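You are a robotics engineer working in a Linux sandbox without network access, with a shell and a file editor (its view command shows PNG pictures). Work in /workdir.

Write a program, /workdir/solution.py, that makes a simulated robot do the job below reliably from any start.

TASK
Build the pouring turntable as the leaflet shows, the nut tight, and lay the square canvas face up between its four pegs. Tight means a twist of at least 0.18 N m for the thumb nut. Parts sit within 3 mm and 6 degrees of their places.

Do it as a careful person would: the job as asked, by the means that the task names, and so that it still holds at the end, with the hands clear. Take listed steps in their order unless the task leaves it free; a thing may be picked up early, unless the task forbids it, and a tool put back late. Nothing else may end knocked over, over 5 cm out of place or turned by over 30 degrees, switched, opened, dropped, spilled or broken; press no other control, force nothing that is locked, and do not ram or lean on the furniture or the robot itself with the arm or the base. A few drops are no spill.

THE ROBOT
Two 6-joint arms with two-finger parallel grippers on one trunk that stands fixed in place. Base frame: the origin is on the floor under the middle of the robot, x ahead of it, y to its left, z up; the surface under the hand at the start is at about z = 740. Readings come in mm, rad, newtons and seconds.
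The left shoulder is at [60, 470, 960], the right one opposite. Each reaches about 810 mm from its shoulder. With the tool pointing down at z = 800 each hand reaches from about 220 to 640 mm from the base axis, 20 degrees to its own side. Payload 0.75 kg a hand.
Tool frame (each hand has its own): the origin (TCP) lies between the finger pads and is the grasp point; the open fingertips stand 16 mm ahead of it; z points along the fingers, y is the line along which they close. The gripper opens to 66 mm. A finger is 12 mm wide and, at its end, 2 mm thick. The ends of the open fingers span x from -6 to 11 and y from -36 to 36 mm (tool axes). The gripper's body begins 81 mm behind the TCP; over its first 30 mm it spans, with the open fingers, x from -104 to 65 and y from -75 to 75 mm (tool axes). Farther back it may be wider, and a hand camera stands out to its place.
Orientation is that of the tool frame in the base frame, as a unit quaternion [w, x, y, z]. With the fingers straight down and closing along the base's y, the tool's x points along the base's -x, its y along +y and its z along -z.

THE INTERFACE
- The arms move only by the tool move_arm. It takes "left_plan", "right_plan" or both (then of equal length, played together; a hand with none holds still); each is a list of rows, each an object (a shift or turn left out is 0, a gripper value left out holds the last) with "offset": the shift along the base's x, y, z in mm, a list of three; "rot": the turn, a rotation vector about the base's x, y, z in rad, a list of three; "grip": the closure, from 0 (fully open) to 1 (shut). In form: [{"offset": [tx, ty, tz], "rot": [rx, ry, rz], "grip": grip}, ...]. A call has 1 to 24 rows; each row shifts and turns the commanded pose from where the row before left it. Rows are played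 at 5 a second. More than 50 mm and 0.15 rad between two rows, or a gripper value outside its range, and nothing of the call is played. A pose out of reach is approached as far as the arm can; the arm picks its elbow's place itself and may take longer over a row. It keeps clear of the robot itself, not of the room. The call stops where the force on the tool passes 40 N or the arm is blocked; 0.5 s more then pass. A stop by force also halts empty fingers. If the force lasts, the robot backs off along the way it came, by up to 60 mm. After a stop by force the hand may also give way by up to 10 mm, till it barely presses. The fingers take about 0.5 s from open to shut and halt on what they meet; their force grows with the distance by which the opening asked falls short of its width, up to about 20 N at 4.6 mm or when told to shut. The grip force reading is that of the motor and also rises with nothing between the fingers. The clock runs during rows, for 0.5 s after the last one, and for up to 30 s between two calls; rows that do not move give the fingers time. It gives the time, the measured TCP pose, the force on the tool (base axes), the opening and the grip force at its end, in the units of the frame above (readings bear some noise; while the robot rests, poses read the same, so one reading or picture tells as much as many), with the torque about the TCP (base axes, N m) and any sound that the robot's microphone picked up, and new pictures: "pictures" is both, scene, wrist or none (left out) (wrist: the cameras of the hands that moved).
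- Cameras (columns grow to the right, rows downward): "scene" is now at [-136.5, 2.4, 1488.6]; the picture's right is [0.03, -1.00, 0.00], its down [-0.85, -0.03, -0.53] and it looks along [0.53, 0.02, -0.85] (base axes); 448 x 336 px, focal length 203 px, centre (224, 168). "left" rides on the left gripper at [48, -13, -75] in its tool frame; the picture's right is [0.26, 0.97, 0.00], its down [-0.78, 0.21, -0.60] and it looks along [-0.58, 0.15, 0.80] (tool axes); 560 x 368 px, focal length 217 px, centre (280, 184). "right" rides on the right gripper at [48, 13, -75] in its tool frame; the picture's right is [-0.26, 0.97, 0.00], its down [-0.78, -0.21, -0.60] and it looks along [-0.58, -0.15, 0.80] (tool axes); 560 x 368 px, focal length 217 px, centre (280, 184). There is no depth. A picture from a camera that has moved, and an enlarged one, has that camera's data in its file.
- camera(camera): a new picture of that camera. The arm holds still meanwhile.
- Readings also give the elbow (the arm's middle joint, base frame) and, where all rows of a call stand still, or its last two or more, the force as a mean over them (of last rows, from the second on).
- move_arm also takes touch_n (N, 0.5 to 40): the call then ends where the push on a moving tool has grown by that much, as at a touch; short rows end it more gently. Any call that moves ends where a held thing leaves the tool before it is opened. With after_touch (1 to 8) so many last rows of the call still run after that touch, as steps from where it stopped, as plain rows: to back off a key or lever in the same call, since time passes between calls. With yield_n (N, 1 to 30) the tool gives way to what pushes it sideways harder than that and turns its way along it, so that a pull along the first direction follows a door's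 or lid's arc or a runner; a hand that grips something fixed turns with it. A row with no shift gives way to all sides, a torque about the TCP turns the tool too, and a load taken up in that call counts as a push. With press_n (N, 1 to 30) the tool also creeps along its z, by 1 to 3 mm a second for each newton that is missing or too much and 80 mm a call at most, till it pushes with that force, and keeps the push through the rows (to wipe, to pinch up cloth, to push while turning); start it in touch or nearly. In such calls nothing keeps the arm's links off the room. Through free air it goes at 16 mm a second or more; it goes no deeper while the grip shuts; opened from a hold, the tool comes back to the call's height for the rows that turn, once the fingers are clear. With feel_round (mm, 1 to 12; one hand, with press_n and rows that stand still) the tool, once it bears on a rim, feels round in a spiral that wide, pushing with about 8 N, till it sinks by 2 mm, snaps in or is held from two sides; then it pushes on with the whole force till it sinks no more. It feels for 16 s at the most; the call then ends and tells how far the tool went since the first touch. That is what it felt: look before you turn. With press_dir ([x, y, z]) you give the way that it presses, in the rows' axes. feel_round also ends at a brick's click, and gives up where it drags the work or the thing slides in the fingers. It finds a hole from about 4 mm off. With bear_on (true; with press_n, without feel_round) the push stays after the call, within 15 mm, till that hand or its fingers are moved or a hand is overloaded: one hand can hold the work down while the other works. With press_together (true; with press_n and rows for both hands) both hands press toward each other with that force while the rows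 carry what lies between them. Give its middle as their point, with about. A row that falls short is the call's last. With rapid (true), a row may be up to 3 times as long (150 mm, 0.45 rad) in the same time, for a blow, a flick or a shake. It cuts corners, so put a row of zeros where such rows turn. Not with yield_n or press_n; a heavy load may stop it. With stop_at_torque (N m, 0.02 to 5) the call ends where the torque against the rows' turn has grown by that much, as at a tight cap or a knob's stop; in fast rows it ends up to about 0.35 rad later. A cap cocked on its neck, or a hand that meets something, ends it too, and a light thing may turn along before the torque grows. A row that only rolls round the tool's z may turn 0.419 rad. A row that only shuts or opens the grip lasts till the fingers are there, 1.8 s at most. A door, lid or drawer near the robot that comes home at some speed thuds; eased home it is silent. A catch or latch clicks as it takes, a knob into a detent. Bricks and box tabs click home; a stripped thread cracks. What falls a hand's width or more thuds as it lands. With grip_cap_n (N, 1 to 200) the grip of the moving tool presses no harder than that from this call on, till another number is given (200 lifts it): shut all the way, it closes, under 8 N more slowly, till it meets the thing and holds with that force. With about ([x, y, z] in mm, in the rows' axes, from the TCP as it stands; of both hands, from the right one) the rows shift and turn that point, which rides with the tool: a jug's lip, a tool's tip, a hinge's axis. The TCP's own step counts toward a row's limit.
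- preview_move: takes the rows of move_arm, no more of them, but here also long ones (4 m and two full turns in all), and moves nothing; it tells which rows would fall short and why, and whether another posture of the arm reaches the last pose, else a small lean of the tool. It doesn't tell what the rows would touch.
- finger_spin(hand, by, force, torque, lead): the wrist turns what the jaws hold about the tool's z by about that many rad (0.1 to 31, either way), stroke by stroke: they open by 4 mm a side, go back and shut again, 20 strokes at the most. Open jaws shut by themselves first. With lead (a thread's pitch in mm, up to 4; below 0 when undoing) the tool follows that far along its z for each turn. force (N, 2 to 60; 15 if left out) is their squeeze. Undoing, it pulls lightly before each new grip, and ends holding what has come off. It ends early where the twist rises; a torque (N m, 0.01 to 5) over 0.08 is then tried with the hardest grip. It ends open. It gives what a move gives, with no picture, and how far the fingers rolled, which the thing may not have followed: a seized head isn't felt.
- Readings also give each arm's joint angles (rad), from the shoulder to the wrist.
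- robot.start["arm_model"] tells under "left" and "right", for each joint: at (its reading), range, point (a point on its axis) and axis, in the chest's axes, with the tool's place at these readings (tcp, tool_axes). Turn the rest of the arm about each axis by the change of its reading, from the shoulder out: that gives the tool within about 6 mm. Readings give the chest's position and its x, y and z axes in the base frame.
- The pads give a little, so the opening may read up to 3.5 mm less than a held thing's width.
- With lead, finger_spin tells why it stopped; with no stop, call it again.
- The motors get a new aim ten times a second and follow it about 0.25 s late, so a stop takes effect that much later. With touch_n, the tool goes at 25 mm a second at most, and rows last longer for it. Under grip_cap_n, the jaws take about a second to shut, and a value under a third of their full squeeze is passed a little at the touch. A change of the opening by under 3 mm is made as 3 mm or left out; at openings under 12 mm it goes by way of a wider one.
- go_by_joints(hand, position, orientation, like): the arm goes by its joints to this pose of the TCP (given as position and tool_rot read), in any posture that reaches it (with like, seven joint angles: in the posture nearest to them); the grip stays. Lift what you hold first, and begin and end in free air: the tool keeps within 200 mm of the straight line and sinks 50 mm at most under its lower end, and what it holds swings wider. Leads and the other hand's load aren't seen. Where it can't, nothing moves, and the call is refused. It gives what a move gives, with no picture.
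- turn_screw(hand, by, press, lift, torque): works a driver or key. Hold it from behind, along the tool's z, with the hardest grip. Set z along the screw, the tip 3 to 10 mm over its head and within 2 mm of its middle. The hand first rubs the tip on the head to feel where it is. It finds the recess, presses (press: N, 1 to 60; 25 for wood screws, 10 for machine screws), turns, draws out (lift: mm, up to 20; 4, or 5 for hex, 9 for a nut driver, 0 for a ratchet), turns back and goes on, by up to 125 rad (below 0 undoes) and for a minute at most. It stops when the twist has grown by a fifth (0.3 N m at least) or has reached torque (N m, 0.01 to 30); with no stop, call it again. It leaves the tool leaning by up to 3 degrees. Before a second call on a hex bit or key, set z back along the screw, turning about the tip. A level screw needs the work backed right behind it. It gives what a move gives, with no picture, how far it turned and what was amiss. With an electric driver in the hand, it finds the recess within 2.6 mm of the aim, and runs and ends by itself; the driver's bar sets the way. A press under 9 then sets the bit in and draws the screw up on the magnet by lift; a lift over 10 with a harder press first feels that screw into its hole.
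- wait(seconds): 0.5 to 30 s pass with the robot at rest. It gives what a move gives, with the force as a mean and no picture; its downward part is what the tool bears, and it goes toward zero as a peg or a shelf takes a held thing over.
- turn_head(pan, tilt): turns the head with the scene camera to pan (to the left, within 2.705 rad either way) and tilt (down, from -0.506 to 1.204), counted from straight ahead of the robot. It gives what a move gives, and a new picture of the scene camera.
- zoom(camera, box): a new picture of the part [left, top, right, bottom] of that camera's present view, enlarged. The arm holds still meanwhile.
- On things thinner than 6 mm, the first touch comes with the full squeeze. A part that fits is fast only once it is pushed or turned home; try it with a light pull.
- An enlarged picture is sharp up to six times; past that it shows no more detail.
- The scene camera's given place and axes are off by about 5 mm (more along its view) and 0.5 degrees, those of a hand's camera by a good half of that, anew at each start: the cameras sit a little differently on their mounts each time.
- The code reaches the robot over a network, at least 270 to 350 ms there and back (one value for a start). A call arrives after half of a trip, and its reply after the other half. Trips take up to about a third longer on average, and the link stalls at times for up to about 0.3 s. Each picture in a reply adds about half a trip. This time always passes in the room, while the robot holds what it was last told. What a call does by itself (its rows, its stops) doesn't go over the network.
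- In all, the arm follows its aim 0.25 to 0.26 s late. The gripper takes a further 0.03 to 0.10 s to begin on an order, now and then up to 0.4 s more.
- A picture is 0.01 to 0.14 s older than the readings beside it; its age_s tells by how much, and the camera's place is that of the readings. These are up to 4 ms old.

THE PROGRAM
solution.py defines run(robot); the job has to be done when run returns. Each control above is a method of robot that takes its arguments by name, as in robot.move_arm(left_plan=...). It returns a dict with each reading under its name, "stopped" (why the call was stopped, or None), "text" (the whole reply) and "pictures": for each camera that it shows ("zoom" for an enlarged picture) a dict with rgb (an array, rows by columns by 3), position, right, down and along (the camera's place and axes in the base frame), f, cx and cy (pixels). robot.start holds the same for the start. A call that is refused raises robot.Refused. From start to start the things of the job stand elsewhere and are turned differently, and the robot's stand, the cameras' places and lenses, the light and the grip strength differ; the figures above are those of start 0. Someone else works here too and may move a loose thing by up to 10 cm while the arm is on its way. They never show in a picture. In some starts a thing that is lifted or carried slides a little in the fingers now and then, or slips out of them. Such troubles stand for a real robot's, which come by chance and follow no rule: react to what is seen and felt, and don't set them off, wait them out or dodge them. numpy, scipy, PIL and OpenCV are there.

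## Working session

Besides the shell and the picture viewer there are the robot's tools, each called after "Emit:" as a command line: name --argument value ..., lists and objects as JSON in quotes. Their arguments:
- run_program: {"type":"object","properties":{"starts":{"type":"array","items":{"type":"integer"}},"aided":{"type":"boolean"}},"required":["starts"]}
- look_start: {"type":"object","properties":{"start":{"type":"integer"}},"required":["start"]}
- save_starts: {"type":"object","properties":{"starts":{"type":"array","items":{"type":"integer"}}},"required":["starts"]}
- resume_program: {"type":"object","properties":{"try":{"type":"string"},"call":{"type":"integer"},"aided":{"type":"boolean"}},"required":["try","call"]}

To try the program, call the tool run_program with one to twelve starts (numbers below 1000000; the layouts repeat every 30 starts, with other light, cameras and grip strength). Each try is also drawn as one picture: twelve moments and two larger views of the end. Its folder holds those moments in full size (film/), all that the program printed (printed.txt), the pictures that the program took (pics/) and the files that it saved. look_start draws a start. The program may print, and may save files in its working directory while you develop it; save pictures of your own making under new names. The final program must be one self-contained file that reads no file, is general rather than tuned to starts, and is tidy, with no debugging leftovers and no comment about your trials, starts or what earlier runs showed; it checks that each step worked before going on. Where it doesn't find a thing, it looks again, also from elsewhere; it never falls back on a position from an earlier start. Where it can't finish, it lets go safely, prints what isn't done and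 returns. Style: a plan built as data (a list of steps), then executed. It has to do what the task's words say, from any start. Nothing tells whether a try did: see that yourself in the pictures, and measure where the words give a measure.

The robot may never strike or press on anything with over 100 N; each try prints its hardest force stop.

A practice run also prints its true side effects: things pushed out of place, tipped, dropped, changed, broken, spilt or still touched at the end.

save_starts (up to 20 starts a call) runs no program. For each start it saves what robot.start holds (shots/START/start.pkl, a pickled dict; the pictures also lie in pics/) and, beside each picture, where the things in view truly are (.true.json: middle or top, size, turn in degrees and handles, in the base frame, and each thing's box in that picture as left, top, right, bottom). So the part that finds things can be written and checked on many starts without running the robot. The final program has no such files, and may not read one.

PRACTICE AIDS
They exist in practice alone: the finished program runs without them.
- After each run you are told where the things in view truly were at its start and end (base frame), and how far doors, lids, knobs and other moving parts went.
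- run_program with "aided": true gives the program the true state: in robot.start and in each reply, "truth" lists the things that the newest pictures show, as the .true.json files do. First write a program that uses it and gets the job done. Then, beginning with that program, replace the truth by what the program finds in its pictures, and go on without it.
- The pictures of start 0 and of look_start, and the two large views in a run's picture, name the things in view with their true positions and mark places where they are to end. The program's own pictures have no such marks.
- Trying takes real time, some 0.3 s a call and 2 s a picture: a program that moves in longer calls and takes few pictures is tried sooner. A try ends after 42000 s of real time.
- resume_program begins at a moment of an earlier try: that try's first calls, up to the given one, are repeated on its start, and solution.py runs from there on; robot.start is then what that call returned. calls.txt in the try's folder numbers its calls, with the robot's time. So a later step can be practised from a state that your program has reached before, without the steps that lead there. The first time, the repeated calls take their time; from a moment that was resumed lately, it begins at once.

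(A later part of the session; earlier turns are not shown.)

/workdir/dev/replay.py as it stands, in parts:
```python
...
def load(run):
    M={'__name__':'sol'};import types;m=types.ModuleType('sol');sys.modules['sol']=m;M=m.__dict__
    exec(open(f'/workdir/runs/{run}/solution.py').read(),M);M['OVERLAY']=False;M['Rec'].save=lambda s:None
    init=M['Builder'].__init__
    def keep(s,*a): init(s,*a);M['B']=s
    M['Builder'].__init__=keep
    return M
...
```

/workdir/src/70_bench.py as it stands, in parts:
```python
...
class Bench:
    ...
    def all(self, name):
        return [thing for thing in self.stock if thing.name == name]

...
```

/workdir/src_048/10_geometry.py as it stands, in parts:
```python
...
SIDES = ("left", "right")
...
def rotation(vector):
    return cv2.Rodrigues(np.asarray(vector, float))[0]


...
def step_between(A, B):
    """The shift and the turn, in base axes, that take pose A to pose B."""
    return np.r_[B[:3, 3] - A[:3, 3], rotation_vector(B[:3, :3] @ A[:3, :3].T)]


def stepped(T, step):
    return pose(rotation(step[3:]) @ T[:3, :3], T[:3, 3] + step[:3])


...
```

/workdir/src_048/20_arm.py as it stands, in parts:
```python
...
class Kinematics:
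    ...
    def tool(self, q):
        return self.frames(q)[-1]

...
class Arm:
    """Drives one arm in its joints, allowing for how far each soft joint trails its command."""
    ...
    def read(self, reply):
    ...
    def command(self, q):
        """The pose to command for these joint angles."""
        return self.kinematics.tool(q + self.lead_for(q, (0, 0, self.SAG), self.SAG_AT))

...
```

```bash
cd /workdir; cat src/85_skills.py
```

```text
# ---------------------------------------------------------------- working

NUT_TORQUE, NUT_LEAD = 0.25, 1.25       # N m; mm a turn
STROKES, STROKE = 30, 2.75              # how many at the most; how far the wrist rolls to either side


class Builder:
    """The robot's skills at this bench."""

    def __init__(self, robot):
        self.robot, self.bench = robot, Bench(robot)
        self.world = self.bench.world
        self.threaded = False       # whether the nut's thread has taken on the stud

    # ------------------------------------------------------------ checking

    def see(self, hand, *things, close_up=False):
        """Looks at things, twice if need be, and fails if one is not where it should be.

        A part of the turntable may be hidden, so long as another part is made out.
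        """
        for holder in self.bench.hands:
            if holder.held in things:
                self.check_grip(holder)
                self.world.loosen(holder.held, [0.3, 0, 0.3, 0.003, 0.01, 0.003], inverse(holder.held.local) @ pose(t=PAD))
        wanted = list(dict.fromkeys(one for thing in things for one in (thing.root, thing)))
        for zoomed in (close_up, not close_up):
            matches = self.bench.look(hand, *wanted, close_up=zoomed)
            made_out = {thing.root for thing, match in matches.items() if match}
            lost = [thing for thing in things
                    if not (matches[thing] or matches[thing].seen < 0.4 and thing.root in made_out)]
            if not lost:
                return matches
        for thing in lost:
            if thing.parent is None or (thing.name == "peg" and thing.root is not thing):
                self.bench.forget(thing)
        raise Trouble(f"the {lost[0].name} is not where it should be")

    @staticmethod
    def grips(hand):
        return -5 < hand.arm.gap - GRIPS[hand.held.name].width < 2

    def check_grip(self, hand):
        if not self.grips(hand):
            raise Trouble(f"the {hand.held.name} is not in the fingers")

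    def watch(self, things, distance, hands):
        """Brings the best of these hands to where its camera sees the things."""
        hand, where = plan_view(self.bench, hands, things, distance)
        self.bench.make_way(hand)
        self.bench.travel(hand, where, hand.OPEN)
        return hand

    def gauge(self, hand, thing, seat, yaws):
        """How high a thing stands in its seat, by a close look at it; None if it is not there."""
        keyed, middle = bool(thing.shape.period), shift(z=thing.shape.face[2] / 2)
        spread = [0.3, 0.3, 2, 0.02, 0.02, 0.05 * keyed]
        guesses = [seat.place @ shift(z=z) @ turn_z(yaw) for z in np.arange(0, seat.depth + 2, 3) for yaw in yaws]
        self.world.put(thing, seat.base, guesses[0], [3, 3, 5, 0.03, 0.03, 0.1 * keyed], middle)
        try:
            self.see(hand, seat.base)
            self.bench.look(hand, thing, close_up=True)
        finally:
            self.bench.forget(thing)
        scores = []
        for guess in guesses:
            self.world.put(thing, seat.base, guess, spread, middle)
            match = self.world.fit(self.bench.view, thing, spread, commit=False)
            scores.append(match.score * bool(match))
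        if max(scores) < 0.45:
            dlog('   gauge', thing.name, np.array(scores[:12]), 'NONE', tr(thing.name))
            self.bench.forget(thing)
            return None
        self.world.put(thing, seat.base, guesses[np.argmax(np.array(scores) > max(scores) - 0.025)], spread, middle)
        self.world.fit(self.bench.view, thing, spread)
        dlog('   gauge', thing.name, np.array(scores[:12]), seat.miss(thing), _err(thing))
        return seat.miss(thing)[2]

    def find_in_seat(self, name, seat):
        """After a mishap: how high a part that was lost, or was let go there, stands in its seat; else None."""
        suspects = [thing for thing in self.bench.all(name) if not thing.known or apart(thing.pose, seat.pose) < 10]
        thing = max(suspects, key=lambda thing: thing.known, default=None)
        if thing is None or any(hand.held for hand in self.bench.hands):
            return None
        self.world.put(thing, seat.base, seat.place, np.zeros(6))
        try:
            hand = self.watch([thing], 110 + thing.shape.radius, self.bench.hands)
        finally:
            self.bench.forget(thing)
        return self.gauge(hand, thing, seat, np.arange(0, thing.shape.period, 0.1) if thing.shape.period else [0])

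    # ------------------------------------------------------------ taking and putting

    def approach(self, hand, thing, hold, gap):
        """Brings the open hand down to a hold on a thing, by sight."""
        goal = lambda height: shift(z=height) @ thing.pose @ hold
        self.bench.make_way(hand)
        self.bench.travel(hand, goal(40), gap)
        self.see(hand, thing)
        hand.hover(goal(32))
        hand.go(goal(11))
        hand.hover(goal(8))
        self.see(hand, thing)
        left = hand.settle(goal(0))
        if math.hypot(*left[:2]) > 3 or left[2] < -2.5:
            raise Trouble(f"the {hand.side} hand does not get to the {thing.name}")

    def slip_in(self, hand, thing, hold, gap):
        """Brings the open hand to a hold on a thing from the side, by sight."""
        goal = lambda distance: backed_off(thing.pose @ hold, distance)
        self.bench.travel(hand, shift(z=25) @ goal(55), gap)
        self.see(hand, thing)
        hand.go(goal(48))
        hand.hover(goal(42))
        self.see(hand, thing)
        hand.go(goal(4))
        hand.hover(goal(0))

    def seize(self, move):
        """Grips a thing from above."""
        hand, thing = move.hand, move.thing
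        self.approach(hand, thing, move.hold, GRIPS[thing.name].opening)
        off = apply(inverse(hand.tool.pose), apply(thing.pose @ move.hold, PAD)) - PAD
        self.grasp(move, shift(off[0], 0, off[2]), [0.8, 0.25, 0.6, 0.01, 0.03, 0.01])

    def pick(self, move):
        self.seize(move)
        move.hand.rise(35)
        self.check_grip(move.hand)

    def grasp(self, move, off, spread, askew=0):
        """Shuts the fingers on a thing; askew is how much wider than itself it may at first hold them."""
        hand, thing = move.hand, move.thing
        hand.set_gap(0)
        if not -5 < hand.arm.gap - GRIPS[thing.name].width < 2 + askew:
            hand.set_gap(max(hand.arm.gap + 10, GRIPS[thing.name].opening))
            raise Trouble(f"the {thing.name} is not between the fingers")
        hand.held, hand.hold = thing, move.hold
        self.world.put(thing, hand.tool, off @ inverse(move.hold), spread, move.hold @ pose(t=PAD))

    def aim(self, hand, seat):
        """Gives the tool's pose, as a function of the height at which the held thing is over its seat."""
        thing = hand.held
        cost, turn = plan_put(hand, thing, inverse(thing.local), seat, hand.arm.q)
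        if math.isinf(cost):
            raise Trouble(f"the {thing.name} cannot be put down as it is held")
        return lambda height: shift(z=height) @ seat.pose @ turn @ inverse(thing.local)

    def lower(self, hand, seat, glide):
        """Lowers the held thing into its seat step by step; False if it meets something on the way.

        glide is the upward force that the arm's friction shows on a free way down.
        """
        offset = lambda: seat.pose[:3, 3] - hand.held.pose[:3, 3]
        heights = [-offset()[2]]
        dlog('   lower', round(glide))
        while heights[-1] > seat.drop + 0.6:
            inside = heights[-1] < seat.depth - 4
            hand.trim(offset() * (0.3 if inside else 0.8), min(heights[-1] - seat.drop + 0.5, 5 if inside else 2.5))
            heights.append(-offset()[2])
            LOG[-1] += f' | {heights[-1]:.1f} e{np.linalg.norm(offset()[:2]):.1f} F{hand.arm.force[2]:.0f}'
            stuck = lambda steps, progress: len(heights) > steps and heights[-1 - steps] - heights[-1] < progress
            if hand.arm.force[2] > glide + (2 if stuck(1, 0.3) else 4.5) or stuck(5, 2):
                return heights[-1] < seat.home
        return True

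    def insert(self, hand, seat, tries=4):
        """Carries the held thing to its seat and lowers it in."""
        thing, goal = hand.held, self.aim(hand, seat)
        both = [thing] if seat.base is None else [seat.base, thing]
        self.bench.make_way(hand)
        self.bench.travel(hand, goal(seat.depth + 30))
        for again in range(tries):
            if again:
                hand.rise(seat.depth + 30 - seat.miss(thing)[2])
            self.see(hand, *both, close_up=True)
            hand.go(goal(seat.depth + 12))
            glide = max(hand.arm.force[2], 1.0)
            hand.hover(goal(seat.depth + 10))
            self.see(hand, *both, close_up=True)
            hand.settle(goal(seat.depth + 3), 0.6)
            went_in = self.lower(hand, seat, glide)
            if not went_in and seat.base is not None:
                hand.feel_in()
                dlog('   felt', seat.miss(thing))
                went_in = self.lower(hand, seat, glide)
            self.bench.let_spin(0.02)
            if went_in and seat.push and self.push_home(hand, seat, goal(0), seat.push) < 3.5:
                return
            if went_in:
                self.see(hand, *both)
                *aside, height = seat.miss(thing)
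                dlog('   miss', seat.miss(thing))
                caught = height < seat.depth - 1 or seat.base is None
                if height < seat.home + 0.5 and math.hypot(*aside) < (3 if caught else 1.3):
                    return
        raise Trouble(f"the {thing.name} does not go into its place")

    def push_home(self, hand, seat, goal, force):
        """Pushes a part into a tight seat, following the seat as it gives; gives how far it stays out."""
        given = seat.pose @ seat.give
        short = hand.push(given @ inverse(seat.pose) @ goal, -force * given[:3, 2])
        self.bench.level_turntable()
        return short

    def seat_in(self, thing, seat):
        """Takes a thing to be right in its seat, turned as it is."""
        keyed = bool(thing.shape.period)
        turn = turn_z(keyed * heading(inverse(seat.pose) @ thing.pose))
        if seat.base is None:
            self.world.put(thing, None, shift(*seat.miss(thing)[:2] @ seat.place[:2, :2].T) @ seat.place @ turn,
                           [3, 3, 0.3, 0.003, 0.003, 0.03 * keyed])
        else:
            self.world.put(thing, seat.base, seat.place @ turn, [0.2, 0.2, 2, 0.004, 0.004, 0.02 * keyed])

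    def let_go(self, hand, seat):
        thing = hand.held
        hand.arm.relax()
        hand.set_gap(GRIPS[thing.name].opening)
        hand.held = None
        self.seat_in(thing, seat)

    def is_down(self, hand, thing, seat):
        """Whether a part lies right down in its seat."""
        height = self.gauge(hand, thing, seat, [heading(inverse(seat.pose) @ thing.pose) * bool(thing.shape.period)])
        if height is not None and height < 2:
            self.world.pin(thing, 2, seat.place[2, 3], 0.15)
            return True
        return False

    def put(self, hand, seat):
        """Puts the held thing into its seat, and checks from above that it lies there."""
        thing = hand.held
        self.insert(hand, seat)
        self.let_go(hand, seat)
        hand.rise(seat.depth + 25)
        if seat.base is None:
            self.see(hand, thing)
        elif not self.is_down(hand, thing, seat):
            height = self.find_in_seat(thing.name, seat)
            if height is None:
                raise Trouble(f"the {thing.name} did not stay in its place")
            if height > 2:
                self.press_down(self.bench.occupant(thing.name, seat), seat)

    def press_down(self, thing, seat):
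        """Pushes down a part that hangs in its seat, with a fingertip on either side of its middle."""
        dlog('press down')
        self.seat_in(thing, seat)
        room, gap, over = Room(self.world), 16, shift(z=seat.depth + 4)
        hold = tool_pose((0, 0, thing.shape.face[2] + 4))
        _, turn, hand = min((easiest(hand, room, hand.cloud(gap), seat.pose @ over, ALL_ROUND, hold) + (hand,)
                             for hand in self.bench.hands), key=lambda plan: plan[0])
        self.approach(hand, seat.base, seat.place @ over @ turn @ hold, gap)
        if seat.push:
            self.push_home(hand, seat, seat.pose @ turn @ hold, 1.3 * seat.push)
        else:
            hand.feel_in()
            self.bench.let_spin(0.05)
        hand.rise(seat.depth + 25)
        hand.set_gap(40)
        if not self.is_down(hand, thing, seat):
            raise Trouble(f"the {thing.name} is not right down")

    def take(self, name, seat, leans=LEANS):
        """Gets a thing of this name into a hand so that it can go into its seat; gives that hand."""
        hand = next((hand for hand in self.bench.hands if hand.held), None) or self.take_up(name, seat, leans)
        return self.pass_over(hand, seat, leans) if lean_of(hand.hold) > 1 else hand

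    def take_up(self, name, seat, leans):
        """Lifts the loose thing of this name that is easiest to bring to the seat; gives the hand."""
        examined, limit = [], BARELY
        for _ in range(6):
            loose = [thing for thing in self.bench.all(name) if thing.known and thing.parent is None]
            if not loose:
                raise Trouble(f"no {name} is to be found")
            moves = [plan_move(self.bench, thing, thing.pose, seat, leans, limit=limit) for thing in loose]
            move = min(filter(None, moves), key=lambda move: move.cost + 3 * tilt(move.thing.pose), default=None)
            thing = move.thing if move else loose[0]
            doubtful = thing.shape.rests and not self.bench.in_block(thing) or not move and name in SMALL_PARTS
            if doubtful and thing not in examined:
                examined.append(thing)
                self.examine(thing)
                continue
            if not move and tilt(thing.pose) > 0.4:
                move = plan_righting(self.bench, thing, seat, leans)
            if move:
                dlog('move', name, move.hand.side, round(move.cost, 2), 'lean', round(lean_of(move.hold), 2))
                self.pick(move)
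                return move.hand
            if limit > BARELY:
                break
            if not (self.drag_out(thing, seat) or self.relay(thing, seat, leans)):
                limit = 3 * BARELY
        raise Trouble(f"the {name} cannot be brought to its place")

    def examine(self, thing):
        """Finds out from close by on what a part is, and whether it stands or how it lies."""
        hand = self.watch([thing], 140, self.bench.hands)
        part = hand.camera.frame_points(footprint(thing, thing.pose), 45)
        self.bench.forget(thing)
        self.bench.look(hand)
        self.bench.discover([self.bench.view, hand.camera.shoot(part)], thing)

    def pass_over(self, giver, seat, leans):
        """Holds a tipped part upright for the other hand, which takes it from above; gives that hand."""
        thing, taker = giver.held, self.bench.other(giver)
        _, meeting = plan_meeting(self.bench, giver, thing, giver.hold, seat, leans)
        if meeting is None:
            raise Trouble(f"the {thing.name} cannot be passed to the other hand")
        self.see(giver, thing)
        self.bench.make_way(giver)
        self.bench.travel(giver, meeting @ inverse(thing.local))
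        giver.hover(meeting @ inverse(thing.local))
        giver.gripper.makes_way = False
        move = plan_move(self.bench, thing, thing.pose, seat, leans, turns_across(giver.hold))
        if move is None:
            raise Trouble(f"the {thing.name} cannot be taken over")
        dlog('pass', meeting[:3, 3], giver.arm.q, round(move.cost, 2))
        self.seize(move)
        giver.held = None
        giver.arm.relax()
        giver.set_gap(GRIPS[thing.name].opening)
        giver.go(giver.tool.pose @ shift(z=-45))
        giver.gripper.makes_way = True
        self.bench.park(giver)
        self.check_grip(taker)
        return taker

    def drag_out(self, arm, seat):
        """Draws a cross arm that lies too near the robot to be gripped out onto the table, if it can."""
        drag = arm.shape.period and arm.pose[0, 3] < 280 and plan_drag(self.bench, arm, seat)
        if not drag:
            return False
        hand, hold, way = drag
        dlog('drag', hand.side, way)
        self.approach(hand, arm, shift(z=3) @ hold, 0)
        start = hand.tool.pose
        hand.nudge((0, 0, -4))
        hand.go(pose(t=way) @ hand.tool.pose, speed=5, press_n=3, press_dir=[0, 0, -1])
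        hand.arm.relax()
        arm.local = pose(t=(hand.tool.pose[:3, 3] - start[:3, 3]) * (1, 1, 0)) @ arm.local
        self.world.loosen(arm, [4, 4, 0, 0, 0, 0.15])
        hand.rise(45)
        self.see(hand, arm)
        return True

    def relay(self, thing, seat, leans):
        """Sets a thing down where it can be gripped anew for its seat, if it can."""
        for stop in free_seats(self.bench, thing, seat.pose)[:40:2]:
            move = plan_move(self.bench, thing, stop.pose, seat, leans) and plan_move(self.bench, thing, thing.pose, stop)
            if move:
                dlog('relay', move.hand.side, stop.pose[:2, 3])
                self.pick(move)
                self.put(move.hand, stop)
                return True
        return False

    # ------------------------------------------------------------ the steps' skills

    def find_parts(self):
        self.bench.survey()
        if not self.bench["foot"].known:
            raise Trouble("no foot is to be found")

    def mount(self, name, seat):
        height = self.find_in_seat(name, seat)
        thing = self.bench.occupant(name, seat)
        if height is None:
            self.put(self.take(name, seat), seat)
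        elif height > 2 and thing.shape.period:
            self.world.hand_over(thing, None)
            self.put(self.take(name, seat), seat)
        elif height > 2:
            self.press_down(thing, seat)

    def slide_foot(self):
        """Slides the foot by its hub to where both hands can work on it."""
        foot, hub = self.bench["foot"], self.bench["hub"]
        for _ in range(3):
            shove = plan_shove(self.bench)
            if shove is None:
                return
            hand, hold, way = shove
            dlog('shove', hand.side, way)
            self.approach(hand, hub, hold, GRIPS["hub"].opening)
            start = hand.tool.pose
            try:
                hand.set_gap(0)
                hand.haul(pose(t=way) @ start)
            finally:
                hand.arm.relax()
                hand.set_gap(hand.OPEN)
                foot.local = pose(t=(hand.tool.pose[:3, 3] - start[:3, 3]) * (1, 1, 0)) @ foot.local
                self.world.loosen(foot, [4, 4, 0, 0, 0, 0])
            hand.rise(45)
            self.see(hand, foot, hub)

    def set_on_stud(self, name, seat):
        """Sets the nut on the tip of the stud. If it slides down instead of resting on the thread, it is turned over."""
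        nut, start = self.bench[name], seat.place @ shift(z=seat.depth - 1)
        height = self.find_in_seat(name, seat)
        for _ in range(3):
            if height is not None and (self.threaded or height > 3.3):
                self.threaded = True
                return
            if height is not None:
                flipped = nut.pose @ shift(z=nut.shape.height) @ turn_y(math.pi)
                self.world.put(nut, None, flipped, [2, 2, 1, 0.01, 0.01, 0])
            self.threaded = False
            hand = self.take(name, seat, UPRIGHT)
            self.insert(hand, Seat(seat.base, start, depth=3, home=2.8, drop=-1), tries=1)
            self.let_go(hand, Seat(seat.base, start))
            hand.rise(35)
            height = self.gauge(hand, nut, seat, [0])
            if height is None:
                raise Trouble("the nut does not stay on the stud")
        raise Trouble("the nut's thread does not take")

    def tighten(self, name, seat):
        """Screws the nut tight with one hand, while the other keeps the turntable still."""
        nut = self.bench[name]
        move, (arm, hold) = plan_tightening(self.bench)
        hand, helper = move.hand, self.bench.other(move.hand)
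        dlog('tighten', hand.side, round(move.cost, 2))
        self.approach(helper, arm, hold, BRACE_GAP)
        helper.set_gap(GRIPS[arm.name].width + 8)
        helper.gripper.makes_way = False
        self.approach(hand, nut, move.hold, GRIPS[name].opening)
        twist = self.spin_tight(hand, nut, seat)
        hand.rise(35)
        if not self.is_down(hand, nut, seat):
            raise Trouble("the nut is not right down")
        print(f"The nut is tight at {twist:.2f} N m.")
        helper.gripper.makes_way = True
        helper.arm.relax()
        helper.set_gap(BRACE_GAP)
        self.bench.park(hand)
        helper.rise(40)
        self.bench.level_turntable()
        arms = self.bench["blue arm"], self.bench["pink arm"]
        self.see(self.watch(arms, 220, [helper]), *arms)
        self.bench.park(helper)

    def spin_tight(self, hand, nut, seat):
        """Turns the nut stroke by stroke till it takes the full twist; gives that twist."""
        (_, hold), = holds(nut, UPRIGHT)
        frictions = []
        for _ in range(STROKES):
            if seat.miss(hand.tool)[2] < 21:
                hand.rise(6)
            hand.roll(-STROKE)
            frictions.append(abs(hand.arm.twist))
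            self.see(hand, nut, close_up=True)
            dlog('   nut', seat.miss(nut), tr('nut', 'hub', 'blue arm'), 'tool', seat.miss(hand.tool), 'friction %.2f' % frictions[-1])
            goal = pose(t=nut.pose[:3, 3]) @ turn_z(heading(hand.tool.pose @ inverse(hold))) @ hold
            hand.hover(shift(z=np.clip(hand.tool.pose[2, 3] - goal[2, 3], 1, 10)) @ goal, 2)
            hand.settle(goal, 0.6)
            height = seat.miss(nut)[2]
            twist = self.stroke(hand, 2 * STROKE if height > 3 else 0.42, min(np.median(frictions), 0.2))
            hand.arm.relax()
            hand.set_gap(GRIPS["nut"].opening + 4)
            self.world.put(nut, seat.base, seat.place @ shift(z=max(0, height - 0.4)), [0.2, 0.2, 1, 0.005, 0.005, 0])
            self.bench.let_spin(0.05)
            if twist >= NUT_TORQUE:
                return twist
        raise Trouble("the nut does not get tight")

    @staticmethod
    def stroke(hand, part, friction):
        """Grips the nut and turns it, part by part, till the wrist is at its end or the nut is tight.

        Gives the lesser of the last two twists that the wrist bore beyond its own friction.
        """
        hand.set_gap(0)
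        twists = [0, 0]
        dlog('   stroke', hand.arm.gap, 'tool', hand.tool.pose[:3, 3])
        while hand.arm.gap > GRIPS["nut"].width - 5:
            if hand.arm.q[5] > STROKE - 0.1 or min(twists[-2:]) >= NUT_TORQUE:
                return min(twists[-2:])
            if hand.roll(min(STROKE, hand.arm.q[5] + (0.14 if twists[-1] > 0.6 * NUT_TORQUE else part)), -NUT_LEAD):
                break
            twists.append(hand.arm.twist - friction)
            LOG[-1] += f' | {twists[-1]:.2f} g{hand.arm.gap}'
        raise Trouble("the nut is not between the fingers")

    def take_canvas(self, seat):
        """Slips a hand over the canvas's edge and lifts it, with the other hand ready to watch its seat."""
        canvas = self.bench["canvas"]
        move, start = plan_canvas_move(self.bench, seat)
        hand = move.hand
        dlog('canvas', hand.side, round(move.cost, 2), start[:3, 3], start[:3, 2])
        self.slip_in(hand, canvas, start, hand.OPEN)
        level = shift(z=CANVAS_LIFT) @ canvas.pose @ move.hold
        self.grasp(move, np.eye(4), [3, 0.5, 4, 0.04, 0.06, 0.04], askew=15)
        hand.go(level, speed=6)
        self.check_grip(hand)
        return hand

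    def lay_canvas(self, name, seat):
        """Lowers the canvas between the pegs, as seen by both hands' cameras, and draws the hand out from under it."""
        canvas, pegs = self.bench[name], self.bench.all("peg")
        height = self.find_in_seat(name, seat)
        if height is not None and height < 2 and seat.twist(canvas) < 0.07:
            return
        if height is not None:
            self.world.hand_over(canvas, None)
        if not canvas.known:
            raise Trouble("no canvas is to be found")
        hand = next((hand for hand in self.bench.hands if hand.held), None) or plan_canvas_move(self.bench, seat)[0].hand
        watcher = self.watch(pegs, 250, [self.bench.other(hand)])
        watcher.gripper.makes_way = False
        self.see(watcher, seat.base, *pegs, close_up=True)
        if not hand.held:
            hand = self.take_canvas(seat)
        goal = self.aim(hand, seat)
        self.bench.travel(hand, goal(seat.depth + 25))
        for height in (seat.depth + 20, seat.depth + 6, seat.depth + 4, 8, 2):
            self.see(watcher, seat.base, canvas, close_up=True)
            self.see(hand, seat.base, canvas)
            dlog('   canvas', seat.miss(canvas), round(tilt(canvas.pose), 3), round(seat.twist(canvas), 3), hand.arm.force, tr('canvas'))
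            hand.hover(goal(height), 1.5)
        hand.nudge((0, 0, -3))
        self.see(watcher, seat.base, canvas, close_up=True)
        dlog('   canvas', seat.miss(canvas), round(tilt(canvas.pose), 3), round(seat.twist(canvas), 3), hand.arm.force, tr('canvas'))
        self.let_go(hand, seat)
        self.world.loosen(canvas, [1, 1, 0, 0.01, 0.01, 0.02])
        hand.go(backed_off(hand.tool.pose, 50))
        self.bench.park(hand)
        if not self.is_down(watcher, canvas, seat) or seat.twist(canvas) > 0.07:
            raise Trouble("the canvas is not right down")
        dlog('   canvas', seat.miss(canvas), round(tilt(canvas.pose), 3), round(seat.twist(canvas), 3), tr('canvas'))
        watcher.gripper.makes_way = True
        self.bench.park(watcher)

    # ------------------------------------------------------------ after a mishap

    def set_down(self, hand):
        """Puts whatever a hand holds on the bare table, or the canvas on its stand, by touch."""
        thing = hand.held
        self.world.put(thing, hand.tool, inverse(hand.hold), np.zeros(6))
        stops = [Seat(None, self.bench.stand.pose @ shift(z=40), turns=QUARTER_TURNS)] if thing.name == "canvas" else \
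            free_seats(self.bench, thing, hand.tool.pose)
        if lean_of(hand.hold) > 1:
            rest = tool_pose((0, 0, thing.shape.radius)) @ thing.local
            stops = [Seat(None, stop.place @ rest, turns=[pose()]) for stop in stops]
        stop = next((stop for stop in stops if plan_put(hand, thing, inverse(thing.local), stop)[0] < BARELY), None)
        if stop is None:
            raise Trouble(f"there is no place to put the {thing.name} down")
        goal = self.aim(hand, stop)
        self.bench.travel(hand, goal(70))
        hand.go(goal(20 + 0.3 * thing.shape.radius))
        self.lower(hand, stop, max(hand.arm.force[2], 1.0))
        self.let_go(hand, stop)
        hand.withdraw()
        self.bench.forget(thing)

    def is_caught(self, thing):
        """Whether this is the nut on its stud or a peg in its hole, so that lifting it might lift the turntable."""
        x, y, z = apply(inverse(self.bench["hub"].pose), thing.pose[:3, 3])
        return (thing.name == "nut" and math.hypot(x, y) < 4 and z < SHAPES["hub"].height + 3.5
                or thing.name == "peg" and abs(math.hypot(x, y) - HOLE_REACH) < 7 and 15 < z < 36)

    def clear_hands(self, empty):
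        """Takes both hands out of the work; with empty, they put down what they hold."""
        for hand in self.bench.hands:
            hand.arm.relax()
            if hand.held and (hand.arm.gap < 3 or self.is_caught(hand.held)):
                self.bench.forget(hand.held)
                hand.held = None
            if not hand.held and hand.squeezing and hand.arm.gap >= 3:
                hand.set_gap(hand.arm.gap + 15)
            hand.withdraw()
            hand.gripper.makes_way = True
        self.bench.level_turntable()
        for hand in self.bench.hands:
            if hand.held and (empty or not self.grips(hand)):
                self.bench.make_way(hand)
                self.set_down(hand)
        for hand in self.bench.hands:
            self.bench.park(hand)
```

```bash
cd /workdir; cat dev/rec.py dev/replay.py dev/main.py dev/build.sh dev/calls.py; ls runs/048_start16 | head -20
```

```text
# ---- development recorder
import pickle as _pickle, time as _time
np.set_printoptions(linewidth=200,suppress=True,precision=2)
LOG=[]
def dlog(*a): LOG.append(' '.join(str(x) for x in a))
NAMES={'spindle foot':'foot','square blank canvas':'canvas','blue cross arm':'blue arm','pink cross arm':'pink arm','peg block':'peg block','washer board':'washer board','turntable hub':'hub','thrust bearing':'bearing','canvas peg':'peg','steel washer':'washer','thumb nut':'nut','canvas stand block':'stand'}
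class Rec:
    def __init__(s,robot):
        s._r=robot; s.start=robot.start; s.Refused=robot.Refused; s.log=[('start',{},robot.start)]; s.truth=[]; s.pics=0
        global REC; REC=s
    def __getattr__(s,name):
        def f(**kw):
            r=getattr(s._r,name)(**kw)
            if r.get('pictures'): s.truth=r.get('truth') or []; s.pics+=1
            s.log.append((name,kw,{k:(v if k!='pictures' else {c:{a:b for a,b in p.items() if a!='rgb'} for c,p in v.items()}) for k,v in r.items()}))
            if r.get('stopped'): dlog(f'#{len(s.log)-1} STOPPED',r['stopped'])
            return r
        return f
    def save(s):
        _pickle.dump(s.log,open('log.pkl','wb'));open('log.txt','w').write('\n'.join(LOG)+'\n')
def _err(th):
    tr=REC.truth
    if isinstance(tr,dict): tr=tr.get('things',[])
    c=apply(th.pose,[0,0,th.shape.height/2])
    d=[c-np.array(t['centre']) for t in tr if NAMES.get(t['name'])==th.name]
    if not d: return ''
    return '(%.1f,%.1f,%.1f)'%tuple(min(d,key=np.linalg.norm))
_study=Bench.study
def study(self,view,wanted=()):
    m=_study(self,view,wanted)
    dlog(f'#{len(REC.log)-1} pic{REC.pics} {view.camera.name}:',', '.join(f"{'*' if t in wanted else ''}{t.name}{'' if x else '!'} {x.score:.2f}/{x.surprise:.1f}{_err(t) if t in wanted or t.name=='foot' else ''}" for t,x in m.items() if t in wanted or (x.seen and (not x or x.surprise>3 or t.name=='foot'))))
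    if OVERLAY: overlay(self.world,view,f'ov{REC.pics:03d}.jpg')
    return m
Bench.study=study
_discover=Bench.discover
def discover(self,views,thing):
    _discover(self,views,thing)
    dlog('  discover',thing.name,thing.pose[:3,3].round() if thing.known else None,_err(thing) if thing.known else '')
Bench.discover=discover
OVERLAY=True
def overlay(w,view,file):
    im=view.rgb.astype(np.uint8).copy()
    for t in w.things:
        if not t.known or not t.shape.edges: continue
        P,T,seen=w.outline(view,t)
        if len(P)<2: continue
        u,n,_,_=w.linearise(view,inverse(view.camera.pose)@t.pose,P,T);d,ww=view.nearest_edges(u,n,1.2)
        for a,b in zip(u,ww): cv2.circle(im,(int(round(a[0])),int(round(a[1]))),0,(0,255,0) if b>.25 else (255,0,0),-1)
    cv2.imwrite(file,im[...,::-1],[cv2.IMWRITE_JPEG_QUALITY,95,cv2.IMWRITE_JPEG_SAMPLING_FACTOR,cv2.IMWRITE_JPEG_SAMPLING_FACTOR_444])
def tr(*names):
    t=REC.truth
    if isinstance(t,dict): t=t.get('things',[])
    return ' '.join(f"{NAMES.get(x['name'])}:{[round(c) for c in x['centre']]} y{x['yaw']:.0f} t{x.get('tilt',0)}" for x in t if NAMES.get(x['name']) in names)
HYPO=[]
_discover2=Bench.discover
def discover2(self,views,thing):
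    HYPO.clear();_discover2(self,views,thing)
    if thing.shape.rests:
        groups={}
        for n,m,g,l,z,T in HYPO:
            if T is not None:
                k=(round(z-TABLE),0 if l else round(tilt(T)/0.75))
                if m>groups.get(k,(0,))[0]: groups[k]=(m,g,T)
        LOG[-1]+=' '+' '.join(f'{k}:{m:.2f}{"" if g else "!"}' for k,(m,g,T) in groups.items())
Bench.discover=discover2
"""exact replay: M=load(run) gives the module dict of that run's solution; play(M,run,upto) runs it till call upto."""
import sys,pickle,glob,os,numpy as np
from PIL import Image
class Stop(BaseException): pass
class Replay:
    class Refused(Exception): pass
    def __init__(s,run,upto=10**9):
        s.dir=os.path.abspath(f'/workdir/runs/{run}');s.log=pickle.load(open(s.dir+'/log.pkl','rb'));s.i=0;s.upto=upto;s.start=s.log[0][2]
    def pic(s,i):
        k=sum(len(r.get('pictures') or ()) for _,_,r in s.log[1:i])
        f=sorted((f for f in glob.glob(f'{s.dir}/pics/*.png') if '/000_' not in f),key=lambda f:int(f.split('/')[-1].split('_')[0]))
        return np.array(Image.open(f[k]).convert('RGB'))
    def __getattr__(s,name):
        def f(**kw):
            s.i+=1
            if s.i>s.upto or s.i>=len(s.log): raise Stop
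            n,k,r=s.log[s.i];assert n==name,(s.i,n,name)
            r=dict(r);r['pictures']={c:dict(p,rgb=s.pic(s.i)) for c,p in r.get('pictures',{}).items()}
            return r
        return f
def load(run):
    M={'__name__':'sol'};import types;m=types.ModuleType('sol');sys.modules['sol']=m;M=m.__dict__
    exec(open(f'/workdir/runs/{run}/solution.py').read(),M);M['OVERLAY']=False;M['Rec'].save=lambda s:None
    init=M['Builder'].__init__
    def keep(s,*a): init(s,*a);M['B']=s
    M['Builder'].__init__=keep
    return M
def play(M,run,upto=10**9):
    try: M['run'](Replay(run,upto))
    except Stop: pass
    return M['B']
_run=run
RESUME=None;EXPERIMENT=None;UPTO=99
def run(robot):
    import traceback,glob
    global CALL0
    robot=Rec(robot);t0=_time.process_time()
    try:
        first=0
        if RESUME:
            file,=glob.glob('/workdir/runs/%s/state_%d_%s.pkl'%(RESUME+('*',))[:3]);first=int(file[:-4].split('_')[-1]);CALL0=RESUME[1]
            loaded=ckpt_load(robot,file);Builder.__init__=lambda s,r:s.__dict__.update(loaded.__dict__)
        PLAN[:]=PLAN[first:UPTO]
        EXPERIMENT(Builder(robot)) if EXPERIMENT else _run(robot)
    except Exception as e:
        dlog(traceback.format_exc());print('CRASH',repr(e))
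    finally: print('cpu %.0f'%(_time.process_time()-t0));robot.save()
#!/bin/bash
# build.sh "extra python" [experiment file]
cd /workdir; cat src/*.py dev/rec.py dev/ckpt.py dev/main.py $2 > solution.py; echo "$1" >> solution.py; python3 -c "import solution" && python3 -m pyflakes solution.py 2>/dev/null | head
import sys,pickle,numpy as np
exec(open('src/10_geometry.py').read());np.set_printoptions(linewidth=220,suppress=True,precision=1)
log=pickle.load(open(f'runs/{sys.argv[1]}/log.pkl','rb'));a,b=int(sys.argv[2]),int(sys.argv[3]);last={}
for i,(n,kw,r) in enumerate(log[:b+1]):
    for h in SIDES:
        if h+'_position' not in r: continue
        T=pose(from_quaternion(r[h+'_tool_rot']),r[h+'_position']);q=np.array(r[h+'_joint angles'])[[0,1,3,4,5,6]]
        if i>=a and h+'_plan' in kw:
            c=np.sum([np.r_[x.get('offset',[0]*3),x.get('rot',[0]*3)] for x in kw[h+'_plan']],0);s=step_between(last[h][0],T)
            print(i,h[0],len(kw[h+'_plan']),'cmd',c[:3],(c[3:]*1e3).round(),'got',s[:3],(s[3:]*1e3).round(),'dq',((q-last[h][1])*1e3).round(),'F',np.round(r[h+'_force']),'gap',r[h+'_finger_gap'],r['stopped'] or '')
        last[h]=T,q
    if i>=a and n!='move_arm': print(i,n,r.get('text','')[:int(sys.argv[4]) if len(sys.argv)>4 else 0])
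print({h:last[h][1].round(2).tolist() for h in last})
calls.txt
film
film.png
log.pkl
log.txt
ov004.jpg
ov005.jpg
ov006.jpg
ov007.jpg
ov008.jpg
ov009.jpg
ov010.jpg
ov011.jpg
ov012.jpg
ov013.jpg
ov014.jpg
ov015.jpg
ov016.jpg
ov017.jpg
ov018.jpg
```

```bash
cd /workdir; cat > dev/cmdint.py <<'E'
import sys,pickle,numpy as np
exec(open('src/10_geometry.py').read());exec(open('src/20_arm.py').read());np.set_printoptions(linewidth=220,suppress=True,precision=1)
log=pickle.load(open(f'runs/{sys.argv[1]}/log.pkl','rb'));every=int(sys.argv[2]);lo,hi=(int(sys.argv[3]),int(sys.argv[4])) if len(sys.argv)>3 else (0,9999)
class R: start=log[0][2]
for h in SIDES:
    A=Arm(R,h);C=A.command(A.q+A.lead);n=0
    for i,(name,kw,r) in enumerate(log):
        if name!='move_arm' or h+'_plan' not in kw: continue
        for x in kw[h+'_plan']: C=stepped(C,np.r_[x.get('offset',[0]*3),x.get('rot',[0]*3)])
        A.read(r);E=A.command(A.q+A.lead);d=step_between(E,C);n+=1
        opt=[k for k in kw if not k.endswith('_plan')]
        if lo<=i<=hi and (n%every==0 or opt or r['stopped']): print(h[0],i,len(kw[h+'_plan']),d[:3],(d[3:]*1e3).round(),opt or '',r['stopped'] or '')
        if opt or r['stopped']: C=E
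E
python3 dev/cmdint.py 048_start16 12 0 420; grep -n "stroke" runs/048_start16/log.txt | head -3; grep -n -B6 "stroke" runs/048_start16/log.txt | head -12 | cut -c1-200
```

```text
l 30 2 [ 1.3 -0.8 -0.1] [-2. -0.  1.]  
l 45 1 [-1.6 -2.3 -0.4] [ 2. -3. -2.]  
l 57 1 [-0.2  1.  -4.7] [8. 4. 5.]  
l 72 9 [-1.8 -2.7 -0.2] [ 5. -0. -4.]  
l 89 1 [ 0.6 -2.3  0.4] [2. 1. 2.]  
l 103 1 [-1.4 -0.5 -1.7] [ 9.  5. -1.]  
l 119 3 [-24.8 -10.3  -2. ] [  1.  29. -32.]  
l 250 1 [-2.   3.8  0.6] [-0.  5.  0.]  
l 398 1 [-2.7  4.4  5.5] [-0. -6. -1.]  
l 412 8 [-4.6  3.6  1.7] [-0.  2. -8.]  
r 136 1 [-0.8  1.3 -0.8] [4. 2. 4.]  
r 149 2 [-3.2 -0.2  2.3] [-1.  2.  7.]  
r 162 1 [-2.7 -1.7 -3.3] [-13.   8.   0.]  
r 166 1 [ 0.7 -5.  19.4] [-3.  3. -3.] ['press_n', 'press_dir', 'feel_round'] stopped in row 1 (right hand): it sank and bears again, or is held from two sides; the commanded pose is now the measured one
r 178 2 [ 1.4 -3.1 -7.2] [ 9. -4. -1.]  
r 186 7 [ 4.3 -0.9  1.6] [ 17. -22.   2.] ['press_n', 'press_dir'] 
r 192 17 [-7.1 -1.1 -3.5] [-18.  -6.   2.]  
r 206 1 [ -8.6 -13.3 -23. ] [-75.  17.  -2.]  
r 225 1 [-10.6 -17.8 -42.7] [-93.  15.  -4.]  
r 244 1 [ -5.3 -16.1 -59.4] [-86.   9.  -2.]  
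r 263 3 [ -1.2 -12.3 -75.8] [-71. -16.  -8.]  
r 276 17 [-11.6 -18.  -88.9] [-111.  -28.   -1.]  
r 290 1 [ -8.1 -21.  -89.2] [-114.  -27.  -13.]  
r 306 2 [-11.5 -16.5 -86.7] [-64.  90.   4.]  
r 320 3 [ -8.3 -22.1 -88. ] [-117.   22.   -6.]  
r 333 1 [-11.4 -17.  -86.4] [-110.   18.   -3.]  
r 350 1 [ -7.3 -21.2 -86.8] [-43. 102.  -5.]  
r 364 1 [-10.  -20.8 -92.2] [-117.   51.   -6.]  
r 381 1 [ -7.9 -17.9 -85.1] [105.  32.  -7.]  
167:   stroke 26.2 tool [288.73  39.93 846.53] | 0.01 g26.2
161-#376 pic79 right: *foot 0.66/1.3(2.7,1.6,-0.1), *pink arm 0.84/2.4(1.8,2.2,-0.9)
162-#380 pic80 right: *foot 0.68/1.7(2.7,1.6,-0.1), *pink arm 0.86/1.5(1.8,2.2,-0.9)
163-#387 pic81 left: *foot 0.67/1.0(2.7,1.5,-0.0), *nut 0.68/0.9(1.6,2.0,-1.1)
164-#390 pic82 left: *foot 0.66/1.0(2.6,1.4,-0.0), *nut 0.62/1.0(1.6,1.9,-1.1)
165-#394 pic83 left: hub! 0.22/0.2, *foot 0.56/0.7(2.7,1.6,-0.1), *nut 0.63/0.3(1.6,2.3,-1.1)
166-   nut [-0.65 -0.38  6.03] hub:[288, 36, 806] y159 t0 blue arm:[288, 36, 816] y25 t0 nut:[288, 36, 837] y-38 t0 tool [ 0.96 -1.77 20.37] friction 0.09
167:   stroke 26.2 tool [288.73  39.93 846.53] | 0.01 g26.2
```

```bash
cd /workdir; python3 dev/cmdint.py 048_start16 1 384 404; python3 dev/calls.py 048_start16 388 402
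```

```text
l 385 2 [-2.7  4.1  1. ] [-1.  8.  0.]  
l 386 19 [-1.5  3.5 -0.9] [2. 0. 2.]  
l 388 1 [ 0.3  5.1 -1.1] [ 0. -1.  4.]  
l 389 2 [-0.5  4.8  1.6] [ 2. -6.  3.]  
l 391 1 [-2.6  4.5  1.7] [-2. -1.  3.]  
l 392 1 [-2.1  4.2  2.4] [-2. -0.  3.]  
l 393 20 [-2.6  5.1  2.4] [6. 3. 5.]  
l 395 2 [-4.4  5.6  2.6] [ 2.  3. -1.]  
l 396 1 [-4.   4.8  3.4] [ 5.  2. -2.]  
l 397 1 [-3.7  5.5  3.4] [ 6. -0. -2.]  
l 398 1 [-2.7  4.4  5.5] [-0. -6. -1.]  
l 399 1 [-2.6  4.8  4.2] [ 7.  0. -3.]  
l 400 2 [-1.1  2.  12.1] [-15. -10.   2.]  
l 401 24 [-2.5  3.6  1.9] [-2. -4. -8.]  
l 402 16 [-2.4  4.4  3. ] [-5.  6. -7.]  
l 403 1 [-1.7  4.9  0.8] [-2.  3.  2.]  
l 404 1 [-1.   3.4  3.6] [-5.  2.  4.]  
r 384 2 [ -9.3 -19.6 -86.9] [102.  38. -16.]  
388 l 1 cmd [ 4.1 -0.7 -6.8] [-9. -1.  8.] got [ 1.4 -2.1 -7.9] [-3. -1.  3.] dq [  0.  16.   0.   2. -19.   0.] F [ 0. -2.  3.] gap 42.0 
389 l 2 cmd [  2.1   2.4 -23.5] [ 3. -1.  4.] got [  2.9   2.1 -24.3] [-3.  2.  6.] dq [ -8.  28.  37.   5. -68.  -9.] F [-0. -1.  3.] gap 42.0 
390 camera 
391 l 1 cmd [-1.3 -1.2 -4. ] [-6.  6.  0.] got [-0.3 -1.1 -4.2] [-2.  1. -3.] dq [ 0.  8.  2.  5. -7. -3.] F [-2. -0.  3.] gap 42.0 
392 l 1 cmd [-1.   0.4 -4. ] [ 2.  5. -0.] got [-0.4  0.6 -4.5] [0. 4. 3.] dq [  0.   4.   7.   2. -13.   0.] F [-1. -0.  3.] gap 42.0 
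393 l 20 cmd [0. 0. 0.] [ 163.   26. 2728.] got [-0.9  2.2 -3.9] [ 180.   -7. 2723.] dq [   0.    3.    9.   -2.   -5. 2729.] F [-4.  7.  1.] gap 42.0 
394 zoom 
395 l 2 cmd [-3.8  2.1 11.9] [-20. -16.  -6.] got [-0.6  2.9  2. ] [ 1. -6.  6.] dq [  0. -14.  17.  -5.  -7.   7.] F [  7. -10.  -3.] gap 42.0 
396 l 1 cmd [-0.1  0.8  0. ] [ 4.  0. -0.] got [-0.7  1.1  0.1] [-2.  1.  0.] dq [ 0. -5.  7.  0. -3.  0.] F [ 6. -9. -3.] gap 42.0 
397 l 1 cmd [ 0.5 -0.2 -0. ] [-1. -3. -0.] got [-0.1  0.   0.1] [0. 0. 0.] dq [0. 0. 2. 0. 0. 0.] F [ 4. -6. -3.] gap 42.0 
398 l 1 cmd [ 0.6 -0.2 -0. ] [-1. -3. -0.] got [0.  0.  0.1] [0. 0. 0.] dq [0. 0. 0. 0. 0. 0.] F [ 4. -5. -2.] gap 42.0 
399 l 1 cmd [ 0.6 -0.2 -0. ] [-1. -3. -0.] got [ 0.7 -0.7 -0.5] [-5. -9.  1.] dq [  0.   0.   3.  -3. -11.   4.] F [  6. -10.  -2.] gap 42.0 
400 l 2 cmd [0 0 0] [0. 0. 0.] got [-0.6  0.4  0. ] [ 4.  2. -3.] dq [ 1. -2.  0. -2.  4.  0.] F [ 2. -3.  1.] gap 26.2 
401 l 24 cmd [ 0.   0.  -0.7] [ -146.   -34. -3297.] got [-0.4  0.8  9.1] [ 183.  -49. 2985.] dq [    0.     4.   -38.    -4.    64. -3290.] F [-4.  7.  0.] gap 26.2 
402 l 16 cmd [ 0.   0.  -0.4] [  -97.   -23. -2198.] got [ 1.5 -0.5 -8.2] [ -121.    37. -2193.] dq [    7.     0.    29.   -21.   -54. -2183.] F [ 4. -5. -3.] gap 26.2 
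{'left': [1.06, 0.59, 1.42, 0.02, 1.17, -2.72], 'right': [0.71, 0.68, 1.77, 1.26, 0.92, 0.85]}
```

```bash
cd /workdir; cat > dev/cone.py <<'E'
import sys,pickle,glob,numpy as np
exec(open('src/10_geometry.py').read());exec(open('src/20_arm.py').read());np.set_printoptions(linewidth=220,suppress=True,precision=1)
logs=[pickle.load(open(f,'rb')) for r in sys.argv[1:] for f in sorted(glob.glob(f'runs/{r}_*/log.pkl'))]
pre=[]
for log in logs:
    class R: start=log[0][2]
    if 'arm_model' not in R.start: continue
    for h in SIDES:
        A=Arm(R,h);seq=[]
        for name,kw,r in log:
            if name!='move_arm' or h+'_plan' not in kw: continue
            rows=kw[h+'_plan'];M=np.eye(3)
            for x in rows: M=rotation(x.get('rot',[0]*3))@M
            z0=A.kinematics.tool(A.q);A.read(r);z1=A.kinematics.tool(A.q)
            tot=np.sum([x.get('rot',[0]*3) for x in rows],0)
            isroll=len(rows)>10 and all(x==rows[0] for x in rows) and np.linalg.norm(tot)>2 and np.linalg.norm(tot)<4.2
            seq.append((M,A.command(A.q+A.lead)[:3,2],isroll,tot,z0,z1,not any('rot' in x for x in rows),A.gap))
        pre.append(seq)
for k,ks in ((1,1),(0.5,0.5),(0.3,0.3),(0.3,0),(0.15,0.15),(0.15,0),(0.08,0),(0.04,0)):
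    res=[];dz=[]
    for seq in pre:
        ax=seq[0][1]
        for M,est,isroll,tot,z0,z1,still,gap in seq:
            if isroll:
                pred=M@ax-ax;res.append(((z1[:3,2]-z0[:3,2]-pred)[:2],(z1[:3,2]-z0[:3,2])[:2]));dz.append(z1[2,3]-z0[2,3])
            ax=M@ax;miss=est-ax
            ax=ax+miss*(1 if np.linalg.norm(miss)>0.035 else ks if still else k);ax/=np.linalg.norm(ax)
    res=np.array(res)*1e3;n=np.linalg.norm(res,axis=2)
    print(k,ks,len(res),'residual rms %.1f p95 %.1f max %.1f'%(np.sqrt((n[:,0]**2).mean()),np.percentile(n[:,0],95),n[:,0].max()),'| observed rms %.1f p95 %.1f max %.1f'%(np.sqrt((n[:,1]**2).mean()),np.percentile(n[:,1],95),n[:,1].max()),'dz sd %.1f max %.1f'%(np.std(dz),np.abs(dz).max()))
E
python3 dev/cone.py 046 047 048
```

```text
1 1 413 residual rms 11.6 p95 22.8 max 41.8 | observed rms 11.4 p95 20.3 max 31.1 dz sd 3.5 max 11.9
0.5 0.5 413 residual rms 10.3 p95 19.1 max 28.3 | observed rms 11.4 p95 20.3 max 31.1 dz sd 3.5 max 11.9
0.3 0.3 413 residual rms 11.1 p95 21.7 max 28.6 | observed rms 11.4 p95 20.3 max 31.1 dz sd 3.5 max 11.9
0.3 0 413 residual rms 12.7 p95 23.9 max 37.6 | observed rms 11.4 p95 20.3 max 31.1 dz sd 3.5 max 11.9
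0.15 0.15 413 residual rms 11.8 p95 22.3 max 31.8 | observed rms 11.4 p95 20.3 max 31.1 dz sd 3.5 max 11.9
0.15 0 413 residual rms 12.6 p95 24.2 max 35.7 | observed rms 11.4 p95 20.3 max 31.1 dz sd 3.5 max 11.9
0.08 0 413 residual rms 12.5 p95 23.6 max 34.7 | observed rms 11.4 p95 20.3 max 31.1 dz sd 3.5 max 11.9
0.04 0 413 residual rms 13.1 p95 25.2 max 39.3 | observed rms 11.4 p95 20.3 max 31.1 dz sd 3.5 max 11.9
```

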